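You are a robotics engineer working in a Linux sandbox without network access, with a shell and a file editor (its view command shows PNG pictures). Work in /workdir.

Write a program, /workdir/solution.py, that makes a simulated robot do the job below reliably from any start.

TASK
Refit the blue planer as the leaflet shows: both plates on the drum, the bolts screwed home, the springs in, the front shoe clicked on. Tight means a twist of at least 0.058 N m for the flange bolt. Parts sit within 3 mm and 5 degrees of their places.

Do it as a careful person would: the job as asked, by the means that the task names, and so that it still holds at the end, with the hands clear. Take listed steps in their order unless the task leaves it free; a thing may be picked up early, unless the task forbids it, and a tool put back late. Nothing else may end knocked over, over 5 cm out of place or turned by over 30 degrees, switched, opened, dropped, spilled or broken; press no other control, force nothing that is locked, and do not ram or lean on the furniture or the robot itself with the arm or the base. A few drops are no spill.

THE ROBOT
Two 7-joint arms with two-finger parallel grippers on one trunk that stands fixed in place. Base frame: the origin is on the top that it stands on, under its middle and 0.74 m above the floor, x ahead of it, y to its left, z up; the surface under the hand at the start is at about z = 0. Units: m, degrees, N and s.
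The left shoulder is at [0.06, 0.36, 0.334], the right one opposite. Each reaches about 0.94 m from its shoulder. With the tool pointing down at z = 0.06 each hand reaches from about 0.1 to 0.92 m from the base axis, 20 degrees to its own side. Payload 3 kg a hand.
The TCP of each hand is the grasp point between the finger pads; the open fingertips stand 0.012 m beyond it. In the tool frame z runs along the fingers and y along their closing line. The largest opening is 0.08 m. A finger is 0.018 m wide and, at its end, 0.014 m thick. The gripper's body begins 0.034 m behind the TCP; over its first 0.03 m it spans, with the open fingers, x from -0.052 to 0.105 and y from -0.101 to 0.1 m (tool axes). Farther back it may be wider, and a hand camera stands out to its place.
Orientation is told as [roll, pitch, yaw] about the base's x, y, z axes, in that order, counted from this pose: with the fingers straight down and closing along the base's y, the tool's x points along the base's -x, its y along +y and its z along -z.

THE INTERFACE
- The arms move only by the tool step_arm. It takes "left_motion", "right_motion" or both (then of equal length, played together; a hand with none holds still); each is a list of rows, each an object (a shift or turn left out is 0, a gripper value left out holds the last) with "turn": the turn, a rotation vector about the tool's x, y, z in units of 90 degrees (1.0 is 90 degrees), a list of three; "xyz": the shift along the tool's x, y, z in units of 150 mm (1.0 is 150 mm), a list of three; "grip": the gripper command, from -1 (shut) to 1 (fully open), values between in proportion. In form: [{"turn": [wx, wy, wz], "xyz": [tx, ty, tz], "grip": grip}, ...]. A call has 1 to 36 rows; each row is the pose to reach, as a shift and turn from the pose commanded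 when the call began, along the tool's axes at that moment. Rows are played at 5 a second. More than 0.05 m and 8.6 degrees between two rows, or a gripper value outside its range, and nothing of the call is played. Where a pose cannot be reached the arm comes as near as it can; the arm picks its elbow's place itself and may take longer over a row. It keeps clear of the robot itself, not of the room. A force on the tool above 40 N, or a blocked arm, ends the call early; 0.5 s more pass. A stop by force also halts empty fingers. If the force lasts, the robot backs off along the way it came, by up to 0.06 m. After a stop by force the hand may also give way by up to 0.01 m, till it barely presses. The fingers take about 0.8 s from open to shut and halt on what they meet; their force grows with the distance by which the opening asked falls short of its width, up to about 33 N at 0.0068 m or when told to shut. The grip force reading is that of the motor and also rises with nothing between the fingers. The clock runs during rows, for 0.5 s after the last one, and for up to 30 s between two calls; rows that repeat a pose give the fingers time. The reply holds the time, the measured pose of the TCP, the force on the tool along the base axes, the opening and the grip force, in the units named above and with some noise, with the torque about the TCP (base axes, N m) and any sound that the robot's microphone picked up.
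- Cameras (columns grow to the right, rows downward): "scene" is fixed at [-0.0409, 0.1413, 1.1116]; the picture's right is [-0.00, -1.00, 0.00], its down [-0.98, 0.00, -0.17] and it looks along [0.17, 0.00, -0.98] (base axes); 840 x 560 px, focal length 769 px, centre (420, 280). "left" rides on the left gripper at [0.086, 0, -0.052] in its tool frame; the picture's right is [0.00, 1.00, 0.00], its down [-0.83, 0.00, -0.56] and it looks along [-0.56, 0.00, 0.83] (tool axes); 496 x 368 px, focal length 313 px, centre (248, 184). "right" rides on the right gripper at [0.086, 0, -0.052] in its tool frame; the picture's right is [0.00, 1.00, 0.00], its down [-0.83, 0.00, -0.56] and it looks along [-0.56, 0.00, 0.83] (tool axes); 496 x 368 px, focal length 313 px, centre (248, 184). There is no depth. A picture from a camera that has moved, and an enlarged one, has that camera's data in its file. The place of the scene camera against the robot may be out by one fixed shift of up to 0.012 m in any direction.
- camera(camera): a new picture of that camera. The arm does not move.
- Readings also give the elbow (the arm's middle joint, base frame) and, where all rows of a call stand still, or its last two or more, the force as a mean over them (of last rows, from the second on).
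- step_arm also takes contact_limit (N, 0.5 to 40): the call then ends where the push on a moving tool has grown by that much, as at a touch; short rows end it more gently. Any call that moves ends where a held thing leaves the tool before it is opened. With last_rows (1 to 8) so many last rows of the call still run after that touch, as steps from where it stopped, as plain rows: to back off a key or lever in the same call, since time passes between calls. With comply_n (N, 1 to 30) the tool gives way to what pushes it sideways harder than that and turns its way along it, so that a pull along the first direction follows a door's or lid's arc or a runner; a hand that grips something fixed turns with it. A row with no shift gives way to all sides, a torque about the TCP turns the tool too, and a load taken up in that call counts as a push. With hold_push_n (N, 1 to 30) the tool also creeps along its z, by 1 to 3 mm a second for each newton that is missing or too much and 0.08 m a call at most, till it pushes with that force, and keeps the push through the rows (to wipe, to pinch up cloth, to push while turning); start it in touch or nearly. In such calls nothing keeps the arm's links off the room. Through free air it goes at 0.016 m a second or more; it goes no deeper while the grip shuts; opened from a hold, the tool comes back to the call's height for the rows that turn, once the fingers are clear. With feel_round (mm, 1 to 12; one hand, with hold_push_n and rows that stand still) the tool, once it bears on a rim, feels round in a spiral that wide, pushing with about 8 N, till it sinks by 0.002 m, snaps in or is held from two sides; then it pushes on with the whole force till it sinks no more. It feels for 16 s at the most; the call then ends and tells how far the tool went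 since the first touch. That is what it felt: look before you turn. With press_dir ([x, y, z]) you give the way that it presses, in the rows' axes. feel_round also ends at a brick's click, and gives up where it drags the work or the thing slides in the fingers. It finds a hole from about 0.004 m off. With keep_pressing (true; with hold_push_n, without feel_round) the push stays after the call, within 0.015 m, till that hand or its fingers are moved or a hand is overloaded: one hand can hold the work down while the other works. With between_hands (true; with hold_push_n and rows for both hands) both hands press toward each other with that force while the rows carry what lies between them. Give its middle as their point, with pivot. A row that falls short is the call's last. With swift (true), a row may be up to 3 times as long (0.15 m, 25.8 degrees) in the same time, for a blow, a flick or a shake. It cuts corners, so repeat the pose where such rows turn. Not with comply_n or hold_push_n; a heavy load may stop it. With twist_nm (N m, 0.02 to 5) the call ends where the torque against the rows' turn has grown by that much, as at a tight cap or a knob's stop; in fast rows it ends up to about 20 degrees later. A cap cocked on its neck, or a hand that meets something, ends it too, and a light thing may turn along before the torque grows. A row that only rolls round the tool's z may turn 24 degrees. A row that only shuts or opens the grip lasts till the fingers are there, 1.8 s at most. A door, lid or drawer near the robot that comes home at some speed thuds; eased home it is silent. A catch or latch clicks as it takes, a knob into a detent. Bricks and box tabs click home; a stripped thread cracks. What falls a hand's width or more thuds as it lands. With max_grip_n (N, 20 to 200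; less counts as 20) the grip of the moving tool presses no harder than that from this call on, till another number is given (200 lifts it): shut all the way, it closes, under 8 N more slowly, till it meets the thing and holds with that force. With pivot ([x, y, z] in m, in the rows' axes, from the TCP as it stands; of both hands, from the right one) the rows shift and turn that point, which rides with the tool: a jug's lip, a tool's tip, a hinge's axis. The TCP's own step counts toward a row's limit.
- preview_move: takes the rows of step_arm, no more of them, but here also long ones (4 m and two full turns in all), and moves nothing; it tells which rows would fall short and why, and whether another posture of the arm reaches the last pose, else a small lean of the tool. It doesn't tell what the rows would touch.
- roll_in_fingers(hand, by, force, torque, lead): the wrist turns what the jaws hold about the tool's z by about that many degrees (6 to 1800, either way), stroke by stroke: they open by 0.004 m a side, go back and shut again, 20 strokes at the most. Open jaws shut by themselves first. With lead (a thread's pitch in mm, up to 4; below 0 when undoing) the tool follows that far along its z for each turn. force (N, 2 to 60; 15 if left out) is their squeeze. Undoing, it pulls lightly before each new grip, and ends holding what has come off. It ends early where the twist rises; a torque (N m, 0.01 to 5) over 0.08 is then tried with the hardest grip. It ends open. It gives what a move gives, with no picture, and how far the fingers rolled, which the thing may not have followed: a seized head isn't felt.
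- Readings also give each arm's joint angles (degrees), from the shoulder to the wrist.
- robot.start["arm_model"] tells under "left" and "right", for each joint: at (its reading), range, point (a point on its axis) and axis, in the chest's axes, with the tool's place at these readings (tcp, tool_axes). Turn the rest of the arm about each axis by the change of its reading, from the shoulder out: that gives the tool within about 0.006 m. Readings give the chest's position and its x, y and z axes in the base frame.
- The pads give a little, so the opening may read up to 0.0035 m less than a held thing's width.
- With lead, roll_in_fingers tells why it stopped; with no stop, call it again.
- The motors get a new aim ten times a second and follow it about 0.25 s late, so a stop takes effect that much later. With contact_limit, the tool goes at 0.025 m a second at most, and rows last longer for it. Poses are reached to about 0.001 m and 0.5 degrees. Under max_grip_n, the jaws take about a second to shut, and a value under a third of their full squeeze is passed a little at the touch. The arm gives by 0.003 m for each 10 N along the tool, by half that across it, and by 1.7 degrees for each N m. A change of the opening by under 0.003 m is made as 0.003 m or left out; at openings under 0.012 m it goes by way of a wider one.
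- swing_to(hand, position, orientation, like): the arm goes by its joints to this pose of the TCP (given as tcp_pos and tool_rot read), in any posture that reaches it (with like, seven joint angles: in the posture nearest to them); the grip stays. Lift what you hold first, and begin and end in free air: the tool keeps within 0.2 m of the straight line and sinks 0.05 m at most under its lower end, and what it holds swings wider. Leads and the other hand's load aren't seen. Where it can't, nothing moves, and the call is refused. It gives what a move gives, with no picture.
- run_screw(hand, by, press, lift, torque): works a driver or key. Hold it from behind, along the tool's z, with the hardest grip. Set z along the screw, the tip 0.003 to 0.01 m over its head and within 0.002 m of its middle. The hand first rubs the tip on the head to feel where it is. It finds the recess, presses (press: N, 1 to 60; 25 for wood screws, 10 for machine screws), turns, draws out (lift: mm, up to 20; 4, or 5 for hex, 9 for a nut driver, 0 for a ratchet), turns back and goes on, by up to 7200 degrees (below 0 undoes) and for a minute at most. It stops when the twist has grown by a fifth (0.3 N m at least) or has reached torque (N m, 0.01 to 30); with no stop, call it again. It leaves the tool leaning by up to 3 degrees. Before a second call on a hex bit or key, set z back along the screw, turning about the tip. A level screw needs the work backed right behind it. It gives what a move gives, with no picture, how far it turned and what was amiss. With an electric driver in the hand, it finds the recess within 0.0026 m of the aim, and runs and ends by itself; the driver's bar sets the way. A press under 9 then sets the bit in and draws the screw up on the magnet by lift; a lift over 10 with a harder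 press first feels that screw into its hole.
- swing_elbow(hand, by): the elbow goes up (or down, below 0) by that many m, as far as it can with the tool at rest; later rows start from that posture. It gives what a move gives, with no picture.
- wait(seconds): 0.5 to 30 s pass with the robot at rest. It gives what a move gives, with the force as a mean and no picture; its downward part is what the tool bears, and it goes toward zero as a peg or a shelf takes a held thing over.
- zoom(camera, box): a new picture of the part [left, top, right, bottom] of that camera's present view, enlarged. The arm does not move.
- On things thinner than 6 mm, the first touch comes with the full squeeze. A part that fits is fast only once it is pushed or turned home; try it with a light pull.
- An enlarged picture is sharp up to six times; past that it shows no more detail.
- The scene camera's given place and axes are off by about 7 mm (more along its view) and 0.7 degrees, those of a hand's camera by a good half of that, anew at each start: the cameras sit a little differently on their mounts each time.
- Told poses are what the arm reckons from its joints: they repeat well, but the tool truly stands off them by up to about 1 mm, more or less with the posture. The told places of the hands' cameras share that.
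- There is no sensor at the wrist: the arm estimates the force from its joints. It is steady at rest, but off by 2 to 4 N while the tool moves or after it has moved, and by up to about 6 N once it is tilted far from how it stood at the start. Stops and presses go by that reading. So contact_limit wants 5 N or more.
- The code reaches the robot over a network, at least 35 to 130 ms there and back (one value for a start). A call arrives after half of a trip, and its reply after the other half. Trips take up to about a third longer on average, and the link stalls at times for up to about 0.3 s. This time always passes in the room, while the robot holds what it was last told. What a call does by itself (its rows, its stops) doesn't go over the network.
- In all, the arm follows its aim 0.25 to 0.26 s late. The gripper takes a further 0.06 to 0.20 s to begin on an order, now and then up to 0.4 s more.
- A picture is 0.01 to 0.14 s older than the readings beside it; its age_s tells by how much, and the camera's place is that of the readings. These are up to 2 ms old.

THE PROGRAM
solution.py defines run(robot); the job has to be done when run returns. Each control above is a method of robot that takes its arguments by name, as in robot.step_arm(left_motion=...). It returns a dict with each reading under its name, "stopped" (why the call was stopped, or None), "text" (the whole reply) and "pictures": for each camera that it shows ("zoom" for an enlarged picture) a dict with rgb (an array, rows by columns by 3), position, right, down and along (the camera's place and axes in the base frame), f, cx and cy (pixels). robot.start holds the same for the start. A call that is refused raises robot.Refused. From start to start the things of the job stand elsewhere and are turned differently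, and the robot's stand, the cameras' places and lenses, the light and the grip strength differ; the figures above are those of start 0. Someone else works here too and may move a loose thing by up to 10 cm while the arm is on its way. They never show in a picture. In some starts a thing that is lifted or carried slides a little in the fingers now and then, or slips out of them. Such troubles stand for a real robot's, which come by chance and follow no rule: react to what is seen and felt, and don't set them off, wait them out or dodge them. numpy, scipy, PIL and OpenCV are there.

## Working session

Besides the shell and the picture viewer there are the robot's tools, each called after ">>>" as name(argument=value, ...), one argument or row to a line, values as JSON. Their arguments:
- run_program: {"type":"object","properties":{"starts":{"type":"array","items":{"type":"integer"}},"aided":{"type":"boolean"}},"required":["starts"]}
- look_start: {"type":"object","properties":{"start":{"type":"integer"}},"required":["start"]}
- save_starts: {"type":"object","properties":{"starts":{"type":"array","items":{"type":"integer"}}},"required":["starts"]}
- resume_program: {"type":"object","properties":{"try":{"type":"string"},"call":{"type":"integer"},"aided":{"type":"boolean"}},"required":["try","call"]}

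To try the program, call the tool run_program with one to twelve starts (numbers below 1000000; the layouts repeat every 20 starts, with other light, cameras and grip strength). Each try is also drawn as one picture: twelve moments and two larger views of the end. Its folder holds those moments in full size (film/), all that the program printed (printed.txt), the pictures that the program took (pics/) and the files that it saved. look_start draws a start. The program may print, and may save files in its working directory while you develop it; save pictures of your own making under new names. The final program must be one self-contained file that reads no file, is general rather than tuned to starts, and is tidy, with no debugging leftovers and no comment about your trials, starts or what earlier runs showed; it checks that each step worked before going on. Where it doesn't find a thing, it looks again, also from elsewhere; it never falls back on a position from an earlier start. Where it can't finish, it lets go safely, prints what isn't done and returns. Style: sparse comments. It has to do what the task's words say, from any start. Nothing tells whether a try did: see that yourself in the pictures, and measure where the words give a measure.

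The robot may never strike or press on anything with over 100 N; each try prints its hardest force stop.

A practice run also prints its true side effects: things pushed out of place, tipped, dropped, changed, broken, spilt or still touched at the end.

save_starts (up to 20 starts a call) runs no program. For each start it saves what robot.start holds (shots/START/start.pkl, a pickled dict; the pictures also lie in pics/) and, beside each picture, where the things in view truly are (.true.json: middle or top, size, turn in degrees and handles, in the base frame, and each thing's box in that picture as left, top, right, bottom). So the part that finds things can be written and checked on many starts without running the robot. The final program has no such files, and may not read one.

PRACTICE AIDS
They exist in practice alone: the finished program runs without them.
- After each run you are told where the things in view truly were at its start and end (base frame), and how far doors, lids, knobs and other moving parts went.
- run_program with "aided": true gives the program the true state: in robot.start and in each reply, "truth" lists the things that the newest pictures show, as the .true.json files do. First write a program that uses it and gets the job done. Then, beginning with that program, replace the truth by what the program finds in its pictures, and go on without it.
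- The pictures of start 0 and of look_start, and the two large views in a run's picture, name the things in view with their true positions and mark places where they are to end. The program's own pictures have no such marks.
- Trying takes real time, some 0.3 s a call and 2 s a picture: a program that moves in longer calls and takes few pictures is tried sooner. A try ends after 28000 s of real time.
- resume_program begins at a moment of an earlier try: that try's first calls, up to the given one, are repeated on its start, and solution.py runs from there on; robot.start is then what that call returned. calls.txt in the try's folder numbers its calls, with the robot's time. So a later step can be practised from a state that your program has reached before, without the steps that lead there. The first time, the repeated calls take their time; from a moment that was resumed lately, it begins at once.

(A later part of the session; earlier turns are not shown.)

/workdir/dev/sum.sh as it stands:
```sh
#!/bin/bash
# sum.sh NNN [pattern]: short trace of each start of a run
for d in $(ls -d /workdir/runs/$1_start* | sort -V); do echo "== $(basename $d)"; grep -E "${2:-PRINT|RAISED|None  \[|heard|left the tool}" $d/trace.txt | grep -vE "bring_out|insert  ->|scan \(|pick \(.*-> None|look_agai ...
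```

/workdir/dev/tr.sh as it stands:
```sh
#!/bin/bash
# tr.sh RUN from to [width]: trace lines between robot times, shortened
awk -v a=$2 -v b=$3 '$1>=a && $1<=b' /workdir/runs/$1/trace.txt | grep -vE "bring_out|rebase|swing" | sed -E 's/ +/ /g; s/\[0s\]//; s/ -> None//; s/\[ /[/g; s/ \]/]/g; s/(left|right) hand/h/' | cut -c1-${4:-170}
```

```bash
cd /workdir; dev/sum.sh 057 "inspect|nudge|askew|Setback" 150 | sed -E 's/ +/ /g'; dev/tr.sh 057_start2 170 820 170 | grep -v "^ *[0-9]* scan (.*) *$"
```

```text
== 057_start1
 29 PRINT askew setting plate [ 1.9 -0.2 4. ]
 180 inspect -> setting plate@[ 0.3 -0. 1.1] yaw 0 tilt 0 err [0.1 0.5 0.5] tilt 0 [1.37] [1s] 
 182 PRINT askew clamp plate [-0.1 1.2 4. ]
 209 inspect -> clamp plate@[ 0.2 -0.1 4.5] yaw -0 tilt 0 err [-0. 0.6 0.9] tilt 0 [1.34] [1s] 
== 057_start2
 28 PRINT askew setting plate [-1.9 1.2 4. ]
 194 inspect -> setting plate@[0.4 0.3 1. ] yaw 0 tilt 0 err [ 1.1 -0.2 0.1] tilt 0 [1.38] [1s] 
 196 PRINT askew clamp plate [-2.6 -2.3 0. ]
 209 PRINT Setback: the right arm was stopped: stopped in row 11 (right hand): the held thing left the tool; the commanded pose is now the measured o
 681 PRINT Setback: no clamp plate was found.
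== 057_start3
 31 PRINT askew setting plate [-1.5 -1.7 4. ]
 185 inspect -> setting plate@[-1. -3.3 4.6] yaw 2 tilt 18 err [0.3 0.3 0.5] tilt 18 [1.39, 1.39] [5s] 
 207 nudge (setting plate@[-1. -3.3 4.6] yaw 2 tilt 18 err [-0.7 -2.7 3.5] tilt 0, [0. 0. 2.3 0. 0. 0. ]) -> None [0s] 
 214 inspect -> setting plate@[ 0.3 -0.2 0.9] yaw -0 tilt 0 err [ 0.6 0.3 -0.2] tilt 0 [1.38] [1s] 
 215 PRINT askew clamp plate [ 3. -0.3 0. ]
 243 inspect -> clamp plate@[ 4.1 -1.2 7.5] yaw 0 tilt 9 err [ 0.3 -0.1 0.4] tilt 11 [1.37, 1.37] [6s] 
 266 nudge (clamp plate@[ 4.1 -1.2 7.5] yaw 0 tilt 9 err [ 4.3 -1.1 3.4] tilt 0, [0. 0. 5.8 0. 0. 0. ]) -> None [0s] 
 273 inspect -> clamp plate@[-0.2 0.5 4.3] yaw -0 tilt 0 err [-0. 0.6 0.3] tilt 0 [1.36] [1s] 
== 057_start9
 29 PRINT askew setting plate [-3.3 -0. -4. ]
 162 inspect -> setting plate@[-3.1 -0.9 5.9] yaw -4 tilt 15 err [0.2 0.6 0.1] tilt 15 [1.41, 1.41] [5s] 
 185 nudge (setting plate@[-3.1 -0.9 5.9] yaw -4 tilt 15 err [-2.8 -0.4 5.1] tilt 0, [0. 0. 2.3 0. 0. 0. ]) -> None [0s] 
 191 inspect -> setting plate@[0.1 0.2 0.9] yaw 0 tilt 0 err [0.4 0.6 0.1] tilt 0 [1.38] [1s] 
 193 PRINT askew clamp plate [ 2.3 -0.4 -4. ]
 220 inspect -> clamp plate@[2.1 1.3 6.8] yaw -0 tilt 12 err [0.5 0.7 0. ] tilt 13 [1.35, 1.35] [6s] 
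 243 nudge (clamp plate@[2.1 1.3 6.8] yaw -0 tilt 12 err [2.5 1.7 3. ] tilt 0, [0. 0. 5.8 0. 0. 0. ]) -> None [0s] 
 249 inspect -> clamp plate@[-0.1 0.5 4.2] yaw -0 tilt 0 err [0.3 0.9 0.5] tilt 0 [1.38] [1s] 
== 057_start12
 28 PRINT askew setting plate [-0.8 -3. 0. ]
 168 inspect -> setting plate@[-1.4 -3.3 4.6] yaw -0 tilt 19 err [ 0.2 -0.1 0.9] tilt 18 [1.41, 1.41] [5s] 
 190 nudge (setting plate@[-1.4 -3.3 4.6] yaw -0 tilt 19 err [-0.8 -3.1 3.9] tilt 0, [0. 0. 2.3 0. 0. 0. ]) -> None [0s] 
 196 inspect -> setting plate@[-0.4 0.2 0.8] yaw 0 tilt 0 err [0.3 0.4 0. ] tilt 0 [1.38] [1s] 
 198 PRINT askew clamp plate [2.4 1.2 4. ]
 225 inspect -> clamp plate@[2. 1.4 6.8] yaw 5 tilt 9 err [0.5 0.5 0.1] tilt 10 [1.36, 1.36] [6s] 
 247 nudge (clamp plate@[2. 1.4 6.8] yaw 5 tilt 9 err [2.5 1.5 3.1] tilt 0, [0. 0. 5.8 0. 0. 0. ]) -> None [0s] 
 253 inspect -> clamp plate@[-0.1 0.1 3.9] yaw -0 tilt 0 err [0.3 0.3 0.2] tilt 0 [1.41] [1s] 
== 057_start14
 30 PRINT askew setting plate [-0.6 -2.7 -4. ]
 229 inspect -> setting plate@[-1. -4. 4.6] yaw -4 tilt 11 err [-0. 0.5 0.5] tilt 18 [1.4, 1.39] [5s] 
 252 nudge (setting plate@[-1. -4. 4.6] yaw -4 tilt 11 err [-1. -3.5 3.5] tilt 0, [0. 0. 2.3 0. 0. 0. ]) -> None [0s] 
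 258 inspect -> setting plate@[-0.4 -0.1 1.3] yaw -0 tilt 0 err [-0.4 0.4 0.1] tilt 0 [1.37] [1s] 
 260 PRINT askew clamp plate [-2.7 -1.2 4. ]
 288 inspect -> clamp plate@[0. 0.1 4.6] yaw 1 tilt 0 err [-0. 0.5 0.5] tilt 0 [1.39] [1s] 
== 057_start17
 28 PRINT askew setting plate [0.7 1.2 4. ]
 174 inspect -> setting plate@[0.1 0.8 0.8] yaw -0 tilt 0 err [ 0.2 0.1 -0.9] tilt 0 [1.38] [1s] 
 176 PRINT askew clamp plate [-2.4 0. -4. ]
 203 inspect -> clamp plate@[-2.2 -0.1 6.8] yaw -5 tilt 10 err [-0.1 0. -0.8] tilt 11 [1.39, 1.39] [6s] 
 225 nudge (clamp plate@[-2.2 -0.1 6.8] yaw -5 tilt 10 err [-2.1 -1. 2.2] tilt 0, [0. 0. 5.8 0. 0. 0. ]) -> None [0s] 
 231 inspect -> clamp plate@[-0.2 1.1 3.9] yaw -0 tilt 0 err [-0.1 0.2 -0.8] tilt 0 [1.39] [1s] 
== 057_start18
 30 PRINT askew setting plate [-2. -1.8 0. ]
 203 inspect -> setting plate@[-2.5 -2.6 5.8] yaw 0 tilt 13 err [-0.7 -0.7 -0.1] tilt 15 [1.4, 1.4] [6s] 
 225 nudge (setting plate@[-2.5 -2.6 5.8] yaw 0 tilt 13 err [-2.7 -2.7 4.9] tilt 0, [0. 0. 2.3 0. 0. 0. ]) -> None [0s] 
 232 inspect -> setting plate@[ 0.1 -0.5 0.9] yaw 0 tilt 0 err [-0. -0.5 -0.1] tilt 0 [1.38] [1s] 
 234 PRINT askew clamp plate [-2. 1.2 -4. ]
 261 inspect -> clamp plate@[-2. 1.2 7.2] yaw -4 tilt 9 err [-0.3 -0.2 0.2] tilt 10 [1.37, 1.37] [5s] 
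 284 nudge (clamp plate@[-2. 1.2 7.2] yaw -4 tilt 9 err [-2.3 0.8 3.1] tilt 0, [0. 0. 5.8 0. 0. 0. ]) -> None [0s] 
 290 inspect -> clamp plate@[0.2 0.2 4.5] yaw 1 tilt 0 err [-0.1 -0.2 0.5] tilt 0 [1.36] [1s] 
 172 look_again (setting plate@[-131.8 240. -130.7] yaw -0 tilt 0 err [1.1 -0.3 0.6] tilt 0) [1.4, 1.39]  
 178 pick (grip setting plate@[-131.8 240. -130.7] yaw -0 tilt 0 err [1.1 -0.3 -31.4] tilt 0 tool [-131.5 240.4 -120.9 -0. 10. 0.1] w 24 o 31.1)  
 182 in_hand -> [-1. -0.1 8.6 0.1 -10.3 -0.1]  slid [0.1 -0.1 -0.4 0.1 -0.3 -0.1]
 185 stop: row 6 (h): touche now lies on the ro at [-0.84 -2.39 19.33] F [-1. -0.2 1.5] o 22.8
 187 stop: row 3 (h): touche now lies on the ro at [-0.84 -2.49 19.33] F [-1.4 -0.4 0.9] o 22.8
 190 insert  
 194 inspect -> setting plate@[0.4 0.3 1.] yaw 0 tilt 0 err [1.1 -0.2 0.1] tilt 0 [1.38] [1s] 
 196 PRINT askew clamp plate [-2.6 -2.3 0.]
 200 look_again (clamp plate@[-132.8 188.4 -129.9] yaw 0 tilt 0 err [0.5 -0.2 0.4] tilt 0) [1.3, 1.33]  
 206 pick (grip clamp plate@[-132.8 188.4 -129.9] yaw 0 tilt 0 err [0.5 -0.3 -31.6] tilt 0 tool [-132.7 188.3 -121.4 -0. -0. 0.] w 27 o 32.6)  
 209 stop: row 11 (h): the held thing left the ['heard: thud'] at [-54.85 73.19 76.3] F [0.1 0.6 -0.8] o 0.0
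 209 insert RAISED Trouble the right arm was stopped: stopped in row 11 (h): the held thing left the tool; the commanded pose is now the measured one []
 209 PRINT Setback: the right arm was stopped: stopped in row 11 (h): the held thing left the tool; the commanded pose is now the measured one.
 212 recover ()  
 217 scan_planer [0.73, 0.9, 0.31] [12s] 
 234 scan_planer [0.14, 0.36, 0.04] [12s] 
 250 scan_planer [0.73, 0.82, 0.81] [14s] 
 269 scan_planer [0.42, 1.18, 0.15] [12s] 
 295 examine -> spring@[-152. -30.8 -137.5] yaw 119 tilt 0 err [0.7 -0.5 0.6] tilt 0 [2.12] [3s] 
 319 examine -> spring@[-113.9 -30.7 -137.5] yaw 120 tilt 0 err [0.7 -0.4 0.6] tilt 0 [2.25] [3s] 
 330 examine -> bolt@[-145.7 145.7 -129.9] yaw -0 tilt 0 err [0.7 -0. 0.4] tilt 0 [0.58, 1.57] [12s] 
 362 examine -> bolt@[-115.4 145.3 -130.1] yaw -0 tilt 0 err [0.9 -0.3 0.1] tilt 0 [0.63, 1.54] [12s] 
 384 examine -> bolt@[-161.7 87.3 -143.2] yaw 155 tilt 180 err [0.7 0.6 0.] tilt 180 [0.37, 1.43, 1.44] [19s] 
 384 scan ([-156.9 86.9 -135.], False) [19s] 
 384 scan ([-73. 65. -140.]) [49s] 
 411 scan_planer [0.39, 0.75, 0.24] [16s] 
 447 examine -> front shoe@[-133.2 -88.3 -128.2] yaw -0 tilt 0 err [0.5 0. -1.1] tilt 0 [0.28, 0.22, 1.36] [11s] 
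 447 scan ([-126.8 -74.5 -135.], False) [11s] 
 447 scan ([-73. 35. -140.]) [11s] 
 646 scan ([-205.2 624.8 -135.], False) RAISED NoWay there is no way to look there []
 646 scan ([-193. 485. -140.]) [4s] 
 681 scan ([-435.9 529.8 -135.], False) [1s] 
 681 scan ([-301.3 625.9 -135.], False) RAISED NoWay there is no way to look there []
 681 scan ([-313. 485. -140.]) [6s] 
 681 PRINT Setback: no clamp plate was found.
 687 recover ()  
 746 examine -> bolt@[-145.8 145.4 -129.3] yaw 60 tilt 0 err [-0.5 0.9 0.5] tilt 0 [0.44, 1.51] [11s] 
 781 examine -> bolt@[-115.8 145.4 -129.2] yaw 0 tilt 0 err [-0.5 1. 0.6] tilt 0 [0.64, 1.55] [10s] 
 803 PRINT CAPPED
```

View /workdir/runs/057_start2/film.png

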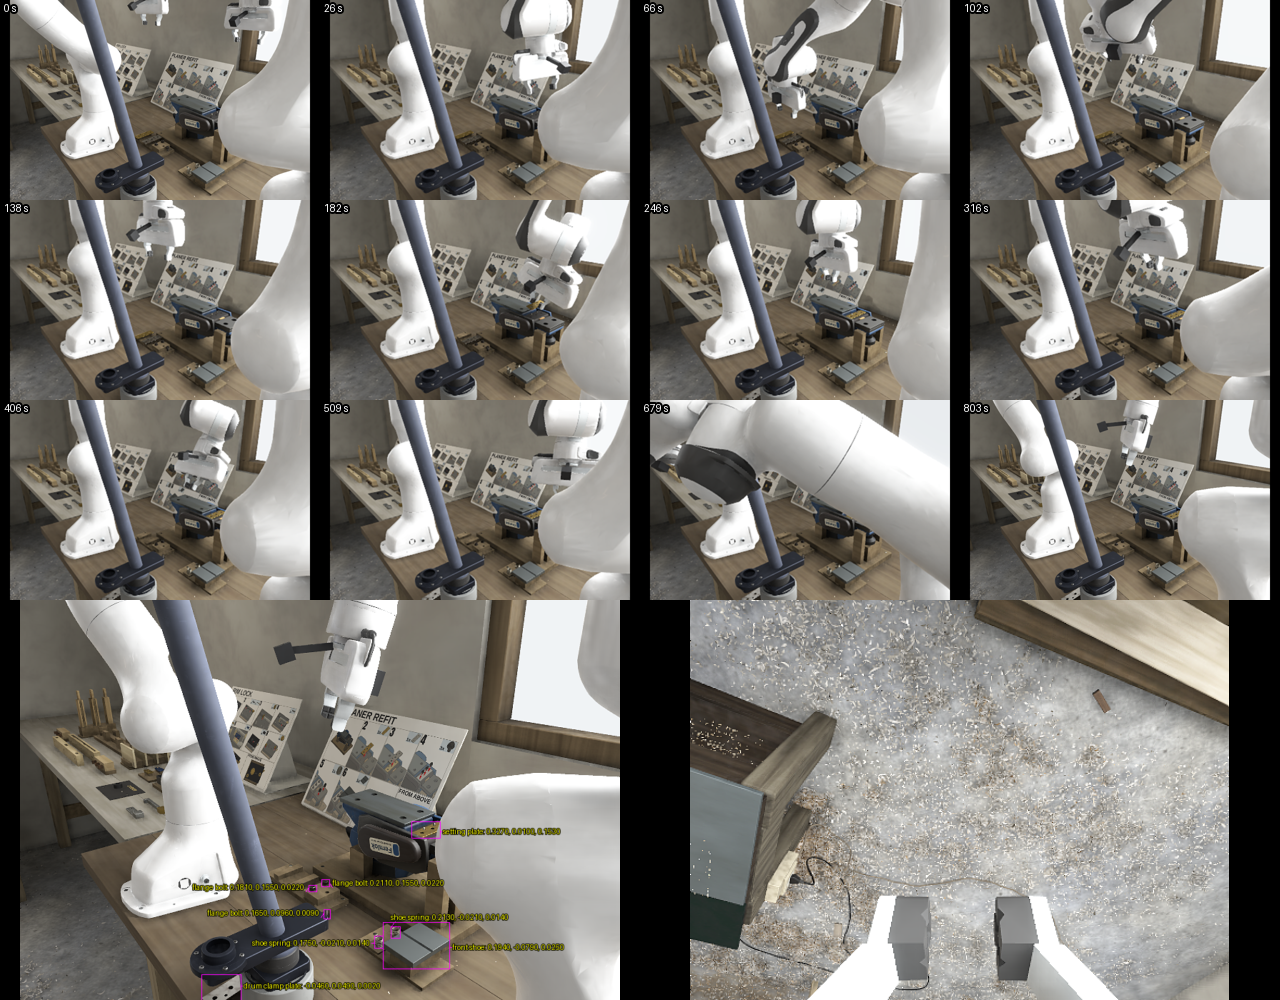

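```bash
cd /workdir && cat dev/build.sh && ls src dev runs | head -150 && wc -l src/*
```

```text
#!/bin/bash
# build.sh [extra files...] : concatenates src/*.py (+ extras) into solution.py ; lib.py = src only
cd /workdir; cat src/*.py > dev/lib.py; cat src/*.py "$@" > solution.py
cd /tmp && python3 -c "import runpy; runpy.run_path('/workdir/solution.py')" && echo built
dev:
askew.py
bal.py
base0.py
build.sh
bundle.py
cal010.pkl
cap.py
drops.py
ds.py
e1.py
e2.py
e3.py
e4.py
e5.py
e6.py
e7.py
ed.py
env.py
fake.py
g1.py
g2.py
g3.py
lay.py
lib.py
lying.pkl
m0.py
m1.py
m2.py
mont.py
mounts010.pkl
mounts010b.pkl
noscrew.py
off.py
ortho.py
parts0.py
pics.py
poses028.pkl
pv.py
rec.py
shoes.pkl
snap.py
src_v1
src_v2
src_v3
src_v4
src_v5
src_v6
src_v7
state.py
sum.sh
t.py
t10.py
t11.py
t11b.py
t12.py
t13.py
t14.py
t15.py
t16.py
t17.py
t18.py
t19.py
t2.py
t20.py
t21.py
t22.py
t23.py
t24.py
t25.py
t26.py
t27.py
t28.py
t29.py
t3.py
t30.py
t31.py
t32.py
t33.py
t34.py
t35.py
t36.py
t37.py
t38.py
t4.py
t5.py
t6.py
t7.py
t8.py
t9.py
t9b.py
t_arm.py
t_cal.py
t_cal2.py
t_f0.py
t_f1.py
t_fit.py
t_hand.py
t_parts.py
t_planer.py
t_rec.py
t_tiles.py
tr.sh
trace.py
tri.py
tri2.py
x1.py
x2.py
x3.py
x4.py
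x5.py
x6.py

runs:
002_start9
003_start9
004_start11
005_start0
006_start9
007_start8
007_start9
008_start9
009_start15
010_start0
010_start1
010_start2
010_start3
010_start4
010_start5
010_start6
010_start7
010_start8
010_start9
011_start1
012_start1
013_start1
014_start1
014_start10
014_start14
014_start9
015_start14
016_start14
017_start14
018_start14
019_start14
020_start14
021_start14
022_start14
023_start14
024_start15
  201 src/01_math.py
  125 src/02_models.py
  291 src/03_vision.py
   91 src/04_kinematics.py
  128 src/05_hand.py
   51 src/06_calib.py
  192 src/07_room.py
  177 src/08_search.py
  289 src/09_work.py
  229 src/10_shift.py
  135 src/11_fit.py
 1909 total
```

```bash
cd /workdir; cat dev/cap.py; cat dev/rec.py; cat dev/trace.py; cat dev/sum.sh
```

```text
class _Cap(BaseException): pass
_read_cap = Hand.read
_T0 = [None]
def _capped_read(self, reply):
    _read_cap(self, reply)
    if _T0[0] is None: _T0[0] = _time.time()
    if reply.get('clock', 0) > _LIMIT[0] or _time.process_time() > _LIMIT[1]: raise _Cap()
Hand.read = _capped_read
_LIMIT = [3000, 800]
_run = run
def run(robot):
    try: _run(robot)
    except _Cap: print('CAPPED')


import pickle as _pk, time as _time, sys as _sys
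_VIEWS = []
_TRUTH = [None]
_look = Hand.look
def _rec_look(self, *a, **k):
    v = _look(self, *a, **k)
    f, tags = _sys._getframe(1), []
    while f and len(tags) < 4:
        tags.append(f.f_code.co_name); f = f.f_back
    _VIEWS.append(dict(side=self.side, tool=v.tool, told=v.told, told_mount=self.told_mount, read=self.tool, aim=self.aim, base=self.linkage.base, calibrated=self.calibrated, opening=v.opening, mount=self.mount, tag='<'.join(tags), note=_NOTE[0], q=self.q, truth=_TRUTH[0]))
    _pk.dump(_VIEWS, open('views.pkl', 'wb'))
    return v
_NOTE = [None]
Hand.look = _rec_look
_read = Hand.read
def _rec_read(self, reply):
    _read(self, reply)
    if reply.get('truth'): _TRUTH[0] = reply['truth']
Hand.read = _rec_read
np.set_printoptions(precision=2, suppress=True, linewidth=160)


_CLOCK = [0]
_LOG = open('trace.txt', 'w')
def _say(*a): print('%5.0f' % _CLOCK[0], *a, file=_LOG, flush=True)
_read2 = Hand.read
def _tr_read(self, reply):
    _read2(self, reply); _CLOCK[0] = reply.get('clock', 0)
    heard = [l for l in reply['text'].split('\n') if 'heard' in l.lower()]
    if reply['stopped'] or heard: _say('   stop:', str(reply['stopped']).replace('the force on the tool ','').replace('changed by as much as was asked','touch').replace('stopped in ','').replace('; the commanded pos','')[:150 if 'limit' in str(reply['stopped']) else 45], heard or '', 'at', self.tool[:3, 3], 'F', self.force, 'o %.1f' % self.opening)
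Hand.read = _tr_read
_NAMES = {'setting plate': 'setting', 'clamp plate': 'clamp', 'bolt': 'bolt', 'spring': 'spring', 'front shoe': 'front shoe'}
def _true(cell, thing):
    ts = [t for t in _TRUTH[0] or [] if _NAMES[thing.kind.name] in t['name']]
    if not ts: return ''
    cs = [carry(cell.hand.linkage.base, np.array(t['centre']) * 1000) for t in ts]
    k = int(np.argmin([np.linalg.norm(c - thing.middle) for c in cs]))
    return 'err %s tilt %d' % ((thing.middle - cs[k]).round(1), ts[k]['tilt'])
def _show(cell, r):
    if isinstance(r, Thing):
        cell.hand.read(cell.robot.wait(seconds=0.5)) if 0 else None
        return '%s@%s yaw %.0f tilt %.0f %s' % (r.kind.name, r.middle.round(1), heading(r.pose[:3, 0]), r.tilt, _true(cell, r))
    if isinstance(r, Kind): return r.name
    if isinstance(r, Grip): return 'grip %s tool %s w %.0f o %.1f' % (_show(cell, r.thing), _show(cell, r.tool), r.hold.width, r.opening)
    if isinstance(r, np.ndarray): return str(untwist(r @ DOWN if r[2, 2] < 0 else r).round(1) if r.shape == (4, 4) else r.round(1))
    if isinstance(r, (tuple, list)): return '(' + ', '.join(_show(cell, x) for x in r[:4]) + ')'
    if isinstance(r, float): return '%.1f' % r
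    return str(r)[:40]
def _wrap(cls, name, args=True):
    f = getattr(cls, name, None)
    if f is None: return
    def g(self, *a, **k):
        t0 = _time.process_time(); _WORTH.clear()
        try: r = f(self, *a, **k)
        except Exception as e:
            _say(name, _show(self, a) if args else '', 'RAISED', type(e).__name__, e, _WORTH[-3:]); raise
        _say(name, _show(self, a) if args else '', '->', _show(self, r), _WORTH[-3:] or '', '[%.0fs]' % (_time.process_time() - t0), 'slid %s' % untwist(r @ inv(a[1])).round(1) if name == 'in_hand' else '')
        _WORTH.clear()
        return r
    setattr(cls, name, g)
_WORTH = []
_best, _pol = best_of, polish
def polish(*a):
    r = _pol(*a)
    if _sys._getframe(1).f_code.co_name != '<genexpr>': _WORTH.append(round(r[1], 2))
    return r
def best_of(*a):
    r = _best(*a); _WORTH.append(round(r[1], 2)); return r
for _n in ('bring_out', 'scan', 'look_again', 'click', 'nudge', 'recover'): _wrap(Fitter, _n)
for _n in ('examine', 'inspect', 'in_hand', 'insert', 'screw', 'drag', 'rock', 'lay', 'move_out', 'set_down', 'scan_planer'): _wrap(Fitter, _n, False)
_wrap(Fitter, 'pick')
_rebase = Hand.rebase
def _tr_rebase(self, T):
    if self.calibrated: _say('   rebase', T[:3, 3])
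    _rebase(self, T)
Hand.rebase = _tr_rebase
_look3 = Hand.look
def _tr_look(self, *a, **k):
    cam, zoom = self.robot.camera, self.robot.zoom
    class R:
        def __getattr__(s, n):
            def call(**kw):
                r = getattr(robot, n)(**kw)
                if r.get('truth'): _TRUTH[0] = r['truth']
                return r
            return call
    robot, self.robot = self.robot, R()
    try: return _look3(self, *a, **k)
    finally: self.robot = robot
Hand.look = _tr_look
_swing = Hand.swing
def _tr_swing(self, q):
    _say('   swing', self.side, q.round()); _swing(self, q)
Hand.swing = _tr_swing
_SNAPS = []
def _snap(cell, tag):
    hands = {s: {k: v for k, v in vars(h).items() if k not in ('robot', 'linkage')} | {'linkage': dict(vars(h.linkage))} for s, h in cell.hands.items()}
    things = [(t.kind.name, t.pose, t.seated) for t in cell.things]
    _SNAPS.append(dict(tag=tag, clock=_CLOCK[0], hands=hands, things=things, parked=set(cell.parked), side=cell.hand and cell.hand.side))
    _pk.dump(_SNAPS, open('snaps.pkl', 'wb'))
def _snapped(name):
    f = getattr(Fitter, name, None)
    if f is None: return
    def g(self, *a, **k):
        if self.hand: self.hand.read(self.robot.wait(seconds=0.5)); _snap(self, name + ' ' + _show(self, a))
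        return f(self, *a, **k)
    setattr(Fitter, name, g)
for _n in ('fetch', 'screw'): _snapped(_n)
def _restore(robot, s):
    kinds = {k.name: k for k in (SETTING, CLAMP, BOLT, SPRING, SHOE)}
    init = Hand.__init__
    def fake(self, robot, side):
        self.heard_snap = False; vars(self).update(s['hands'][side]); self.robot = robot
        self.linkage = Linkage.__new__(Linkage); vars(self.linkage).update(s['hands'][side]['linkage'])
    Hand.__init__ = fake
    c = Fitter(robot); Hand.__init__ = init
    c.parked, c.hand = s['parked'], c.hands[s['side']]
    for n, T, seated in s['things']:
        c.things.append(Thing(kinds[n], T)); c.things[-1].seated = seated
    return c
_print = print
def print(*a, **k):
    if not k: _say('PRINT', *a)
    _print(*a, **k)

def _tr_reaches(self, vias):
    r = self.robot.preview_move(**self.rows(vias))
    ok = self.side + ' hand would fall short' not in r
    if not ok: _say('   preview', len(vias), vias[-1][:3, 3], r['text'][:260].replace('\n', ' '))
    return ok
Hand.reaches = _tr_reaches
#!/bin/bash
# sum.sh NNN [pattern]: short trace of each start of a run
for d in $(ls -d /workdir/runs/$1_start* | sort -V); do echo "== $(basename $d)"; grep -E "${2:-PRINT|RAISED|None  \[|heard|left the tool}" $d/trace.txt | grep -vE "bring_out|insert  ->|scan \(|pick \(.*-> None|look_again.*-> None" | cut -c1-${3:-200}; done
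```

```bash
cd /workdir && cp -r src dev/src_v8 && dev/build.sh dev/rec.py dev/trace.py dev/cap.py && cat src/01_math.py src/02_models.py
```

```text
built
"""Refit the planer: two plates, three bolts, two springs and the front shoe.

Lengths are in mm, angles in degrees, poses are 4x4 matrices. The planer's frame has its origin
at the drum's middle hole, x along the row of holes and y toward the rear sole.
"""
import math
from contextlib import suppress
from functools import lru_cache
from itertools import accumulate, islice, product

import cv2
import numpy as np
from scipy.optimize import least_squares
from scipy.spatial import ConvexHull
from scipy.spatial.transform import Rotation

UP = np.array([0.0, 0.0, 1.0])


class Trouble(Exception):
    """A step did not work."""


class NoWay(Trouble):
    """The arm cannot get to a pose."""


# ---------------------------------------------------------------- poses

def twist(v):
    T = np.eye(4)
    T[:3, :3] = cv2.Rodrigues(np.radians(np.asarray(v[3:6], float)))[0]
    T[:3, 3] = v[:3]
    return T


def untwist(T):
    return np.r_[T[:3, 3], Rotation.from_matrix(T[:3, :3]).as_rotvec(degrees=True)]


def at(x=0.0, y=0.0, z=0.0):
    return twist([x, y, z, 0, 0, 0])


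def rx(a):
    return twist([0, 0, 0, a, 0, 0])


def ry(a):
    return twist([0, 0, 0, 0, a, 0])


def rz(a):
    return twist([0, 0, 0, 0, 0, a])


def pose(axes, metres):
    T = at(*np.array(metres) * 1000)
    T[:3, :3] = Rotation.from_matrix(np.array(axes).T).as_matrix()
    return T


def inv(T):
    out = np.eye(4)
    out[:3, :3] = T[:3, :3].T
    out[:3, 3] = -T[:3, :3].T @ T[:3, 3]
    return out


def carry(T, points):
    return np.asarray(points, float) @ T[:3, :3].T + T[:3, 3]


def unit(v):
    return v / (np.linalg.norm(v, axis=-1, keepdims=True) + 1e-12)


def angle(a, b):
    return math.degrees(math.acos(np.clip(unit(a) @ unit(b), -1, 1)))


def heading(v):
    return math.degrees(math.atan2(v[1], v[0]))


def gap(A, B):
    v = untwist(inv(A) @ B)
    return np.linalg.norm(v[:3]), np.linalg.norm(v[3:])


def aligned(T, axis, direction):
    """T turned about its own origin by the least that lays one of its axes along a direction."""
    normal = np.cross(T[:3, axis], direction)
    out = twist(np.r_[0, 0, 0, unit(normal) * angle(T[:3, axis], direction)]) @ T
    out[:3, 3] = T[:3, 3]
    return out


def polyline(start, vias, length, turn):
    """Poses from the start through the vias, in steps of at most this length and turn."""
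    path = []
    for A, B in zip([start, *vias], vias):
        v = untwist(inv(A) @ B)
        count = math.ceil(max(np.linalg.norm(v[:3]) / length, np.linalg.norm(v[3:]) / turn, 1e-6))
        path += [A @ twist(v * (i + 1) / count) for i in range(count)]
    return path


def raised(T, height):
    return at(z=max(0.0, height - T[2, 3])) @ T


DOWN = ry(180)


# ---------------------------------------------------------------- shapes

def box(xs, ys, zs):
    return np.array(list(product(xs, ys, zs)), float)


def span(reach, step):
    return np.arange(-(reach // step), reach // step + 1) * step


def lathe(profile, x=0.0, y=0.0, sides=24):
    a = np.arange(sides) * 2 * np.pi / sides
    return np.vstack([np.c_[x + r * np.cos(a), y + r * np.sin(a), np.full(sides, z)] for r, z in profile])


def skin(solids, step):
    """Points about a step apart on the faces of convex solids."""
    points = list(solids)
    for solid in solids:
        for a, b, c in solid[ConvexHull(solid).simplices]:
            count = math.ceil(2 * max(map(np.linalg.norm, (a - b, b - c, c - a))) / step)
            u, v = np.indices((count + 1, count + 1)).reshape(2, -1, 1) / count
            points.append((a + u * (b - a) + v * (c - a))[(u + v).ravel() < 1.001])
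    points = np.vstack(points)
    return points[np.unique((points / step).round(), axis=0, return_index=True)[1]]


class Shape:
    """Convex solids, with rings and lines on their faces; hidden solids only block the view.

    With a wire's radius, the lines are bright wires that run inside the hidden solids.
    """

    def __init__(self, solids, rings=(), hidden=(), lines=(), step=1.5, wire=0.0):
        planes, rows, self.wire = [], [], wire
        for k, solid in enumerate([*solids, *hidden]):
            hull = ConvexHull(solid)
            planes.append(np.unique(hull.equations.round(5), axis=0))
            for i, j in product(range(len(hull.simplices) * (k < len(solids))), range(3)):
                n, m = hull.equations[i, :3], hull.equations[hull.neighbors[i, j], :3]
                if hull.neighbors[i, j] > i and n @ m < 0.9999:
                    rows += self.samples(*solid[np.delete(hull.simplices[i], j)], n, m, step)
        for a, b, *normals in lines:
            rows += self.samples(np.array(a, float), np.array(b, float), normals[0], normals[-1], step)
        for x, y, z, r, side in rings:
            for a in np.linspace(0, 2 * np.pi, max(20, int(12 * r / step)), endpoint=False):
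                c, s = math.cos(a), math.sin(a)
                rows.append([x + r * c, y + r * s, z, -s, c, 0, 0, 0, side, 0, 0, side])
        self.points, self.tangents, self.n, self.m = np.split(np.array(rows).reshape(-1, 12), 4, axis=1)
        self.solids, self.corners = solids, np.vstack([*solids, *hidden] or [self.points])
        self.planes = np.vstack(planes or [(0, 0, 0, 1)]).astype(np.float32)
        self.firsts = np.cumsum([0] + [len(p) for p in planes[:-1]])
        bend = (self.n * self.m).sum(1)
        self.sharp = (bend < 0.82) | (bend > 0.9999)

    @staticmethod
    def samples(a, b, n, m, step):
        count = max(1, round(np.linalg.norm(b - a) / step))
        return [np.r_[a + (b - a) * (i + 0.5) / count, unit(b - a), n, m] for i in range(count)]

    def heights(self, points):
        return self.planes[:, :3] @ points.T.astype(np.float32) + self.planes[:, 3:]

    def distance(self, points):
        return np.maximum.reduceat(self.heights(points), self.firsts).min(0)

    def hides(self, points, eye, grow=-0.15):
        height = self.heights(points)
        rate = self.heights(eye[None]) - height
        t = (grow - height) / np.where(np.abs(rate) < 1e-6, 1e-6, rate)
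        enter = np.maximum.reduceat(np.where(rate <= -1e-6, t, 0), self.firsts)
        leave = np.minimum.reduceat(np.where(rate > -1e-6, t, 1), self.firsts)
        return (enter.clip(0) < leave.clip(None, 1)).any(0)

    def outline(self, T, blockers=()):
        """Visible edge points of the shape at T; T and the blockers' poses are in the camera's frame."""
        eye = inv(T)[:3, 3]
        front = ((eye - self.points) * self.n).sum(1) > 0
        other = ((eye - self.points) * self.m).sum(1) > 0
        seen = np.flatnonzero((front != other) | (front & self.sharp))
        seen = seen[~self.hides(self.points[seen] + 1.3 * self.wire * unit(eye - self.points[seen]), eye)]
        for shape, B, grow in blockers:
            seen = seen[~shape.hides(carry(inv(B) @ T, self.points[seen]), inv(B)[:3, 3], grow)]
        return seen


# ---------------------------------------------------------------- what the things look like

BENCH = -152.0
HOLES = (-27.0, 0.0, 27.0)
POCKETS = ((-22.0, -56.0), (22.0, -56.0))
FRONT, SOLE = -4.7, 13.3

PLANER = Shape(
    [box((-38.9, 38.9), (-84.8, -28.0), (-16, FRONT)), box((-12.2, 12.2), (-27.8, -21.7), (-12, -3.1)),
     box((-40.5, 40.5), (25.9, 191.7), (5.7, SOLE))],
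    [(x, 0, 0, 2.65, 1) for x in HOLES] + [(x, y, FRONT, 7.9, 1) for x, y in POCKETS]
    + [(x, y, SOLE, 6.0, 1) for x in (-22.5, 22.5) for y in (46.1, 161.3)],
    [box((-40, 40), (-20, 20), (-30, 0)), box((-50, -41), (-27, 130), (-60, 4)),
     box((41, 50), (-27, 40), (-60, 4))], step=2.5)


def finger_solids(side):
    stem = np.vstack([box((-9, 9), (8, 16), (-5.85,)), box((-11, 11), (4, 27), (-24, -36))])
    return [solid * [1, side, 1] for solid in (box((-9, 9), (0, 14.2), (-5.85, 12)), stem)]


PAD_LINES = np.array([((8.8, 0.5, -5.85), (8.8, 8.5, -5.85)), ((-8.8, 0.5, -5.85), (-8.8, 7, -5.85)),
                      ((8.8, 9.5, -4.5), (8.8, 9.5, 6.5)), ((8.8, 14.45, -4.5), (8.8, 14.4, 6.5)),
                      ((7.5, 1, 10.32), (7.5, 12, 10.32)), ((8, 0, -5.85), (3, 0, -5.85)),
                      ((-8, 0, -5.85), (-3, 0, -5.85))])
FINGERS = {s: Shape([], hidden=finger_solids(s)) for s in (-1, 1)}
PADS = {s: Shape([], lines=[(a, b, (1, 0, 0)) for a, b in PAD_LINES * [1, s, 1]], step=0.5) for s in (-1, 1)}
MOUNT = at(86.4, 0, -52.1) @ ry(-34.25) @ rz(90)


# What stands round the drum: x from, to, y from, to, and the top.
FIXTURES = np.array([
    (-3000, 3000, -3000, 3000, BENCH),
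    (-164.5, -100.5, 95, 275.5, -143), (-158.5, -106, 114, 156, -128.2), (-165, -101, 180.5, 196.5, -132),
    (-165, -101, 232.5, 248.5, -132), (-168.5, -97, -133, 3.6, -146), (-166.4, -99, -108.8, -68.8, -119.5),
    (-166, -99, -44.7, -16.6, -142.5), (-84.5, 85, -100, 225.5, -134.5), (-57, 57, -73, -39, -23),
    (-38.9, 38.9, -84.8, -28, FRONT), (-41, 41, -28, -20, -3.1), (-41, 41, -20, 26, 0),
    (-40.5, 40.5, 25.9, 191.7, SOLE), (-66.5, -50, -22.5, 116, -3), (-51, -41, -31, 131, 4),
    (41, 51, -23, 42, 4), (41, 75, 42, 125, 4),
    (-25, 25, 190, 228, -10), (25, 78, 125, 222, -99)])
PLANER_SPOTS = np.array([(0, -56, FRONT), (0, 0, 0), (0, 55, SOLE), (0, 110, SOLE), (0, 165, SOLE)])
STATION = Shape([], hidden=[box(b[:2], b[2:4], (b[4] - 30, b[4])) for b in FIXTURES[1:]])


class Kind:
    """A sort of part. Its origin is the middle of its top; it is gripped across y, depth mm deep."""

    def __init__(self, name, shape, symmetry, height, width, depth, grain, least, rests, tray):
        self.name, self.shape, self.symmetry, self.height, self.width = name, shape, symmetry, height, width
        self.depth, self.grain, self.least, self.tray = depth, grain, least, np.array([-133, tray, -140])
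        self.middle, self.round = np.array([0, 0, -height / 2]), symmetry < 90
        self.radius = np.linalg.norm(shape.corners, axis=1).max()
        self.skin = np.vstack([shape.points, shape.corners]) if self.round else skin(shape.solids, grain)
        self.rests = [R @ at(*-self.middle) for R in rests]


def turned(R, stop, step):
    return [rz(a) @ R for a in np.arange(0, stop, step)]


def plate(name, width, height):
    holes = [(x, 0, 3.46) for x in HOLES] + [(x, 7, 2.25) for x in (-13.5, 13.5)]
    shape = Shape([box((-39.55, 39.55), (-width / 2, width / 2), (-height, 0))], [(x, y, 0, r, 1) for x, y, r in holes])
    return Kind(name, shape, 360, height, width, height + 2, 2.5, 0.7, turned(np.eye(4), 360, 5), 185)


def bolt():
    recess = lathe([(3.4, 0)], sides=6)
    shape = Shape([lathe([(5.03, 0), (5.82, -0.62), (5.82, -5.8)], sides=6), lathe([(7, -6.15), (7, -7.03)], sides=20),
                   lathe([(2.95, -7.03), (2.95, -17.6)], sides=16)],
                  lines=[(a, b, UP) for a, b in zip(recess, np.roll(recess, 1, 0))], step=0.7)
    rests = turned(np.eye(4), 60, 10) + turned(ry(180), 60, 15) + [
        T for tilt in (67, 102) for spin in (0, 30) for T in turned(ry(tilt) @ rz(spin), 360, 12)]
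    return Kind('bolt', shape, 60, 17.6, 10, 4.7, 1.3, 0.52, rests, 185)


def spring():
    a = np.radians(np.arange(61) * 30)
    wire = np.c_[6.1 * np.cos(a), -6.1 * np.sin(a), -0.9 - 3.04 * a / 2 / np.pi]
    rods = [np.vstack([carry(aligned(at(*p), 2, b - a), lathe([(0.9, 0)], sides=6)) for p in (a, b)])
            for a, b in zip(wire, wire[1:])]
    shape = Shape([], hidden=rods, lines=[(a, b, UP, -UP) for a, b in zip(wire, wire[1:])], step=1.1, wire=0.9)
    rests = turned(np.eye(4), 360, 60) + turned(ry(90), 180, 9)
    return Kind('spring', shape, 15, 17, 14, 7, 1.0, 0.36, rests, -55)


def shoe():
    shape = Shape([box((-40.45, 40.45), (-29, 29), (-8.3, 0))]
                  + [lathe([(4, -8.3), (4, -29.3), (1.8, -33)], x, sides=12) for x in (-22, 22)],
                  lines=[((x, -29, 0), (x, 29, 0), UP) for x in (-2.2, 2.2)], step=2)
    rests = [T for R in (np.eye(4), rx(180)) for T in turned(R, 180, 7.5)]
    rests += [T for R in (rx(46), ry(56), rx(90), ry(90)) for T in turned(R, 360, 7.5)]
    return Kind('front shoe', shape, 180, 33, 58, 6, 4.0, 0.61, rests, -55)


SETTING, CLAMP = plate('setting plate', 24.1, 2.3), plate('clamp plate', 27.1, 3.5)
PLATES = SETTING, CLAMP
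BOLT, SPRING, SHOE = bolt(), spring(), shoe()
STACK = SETTING.height + CLAMP.height
BOLT_HOME, BOLT_TRAVEL = STACK + 7.03, 4.9
SEATS = ([(SETTING, at(z=SETTING.height)), (CLAMP, at(z=STACK))] + [(BOLT, at(x, 0, BOLT_HOME)) for x in (-27, 27, 0)]
         + [(SPRING, at(x, y, 3.5)) for x, y in POCKETS] + [(SHOE, at(0, -56, 13.5))])


class Thing:
    """A part at a pose; one that is only thought of names the real one."""

    def __init__(self, kind, pose, views=(), real=None):
        self.kind, self.pose, self.views, self.real, self.seated = kind, pose, list(views), real or self, False

    @property
    def middle(self):
        return carry(self.pose, self.kind.middle)

    @property
    def corners(self):
        return carry(self.pose, self.kind.shape.corners)

    @property
    def tilt(self):
        return angle(self.pose[:3, 2], UP)

    @property
    def lying(self):
        return self.kind.round and self.tilt > 40
```

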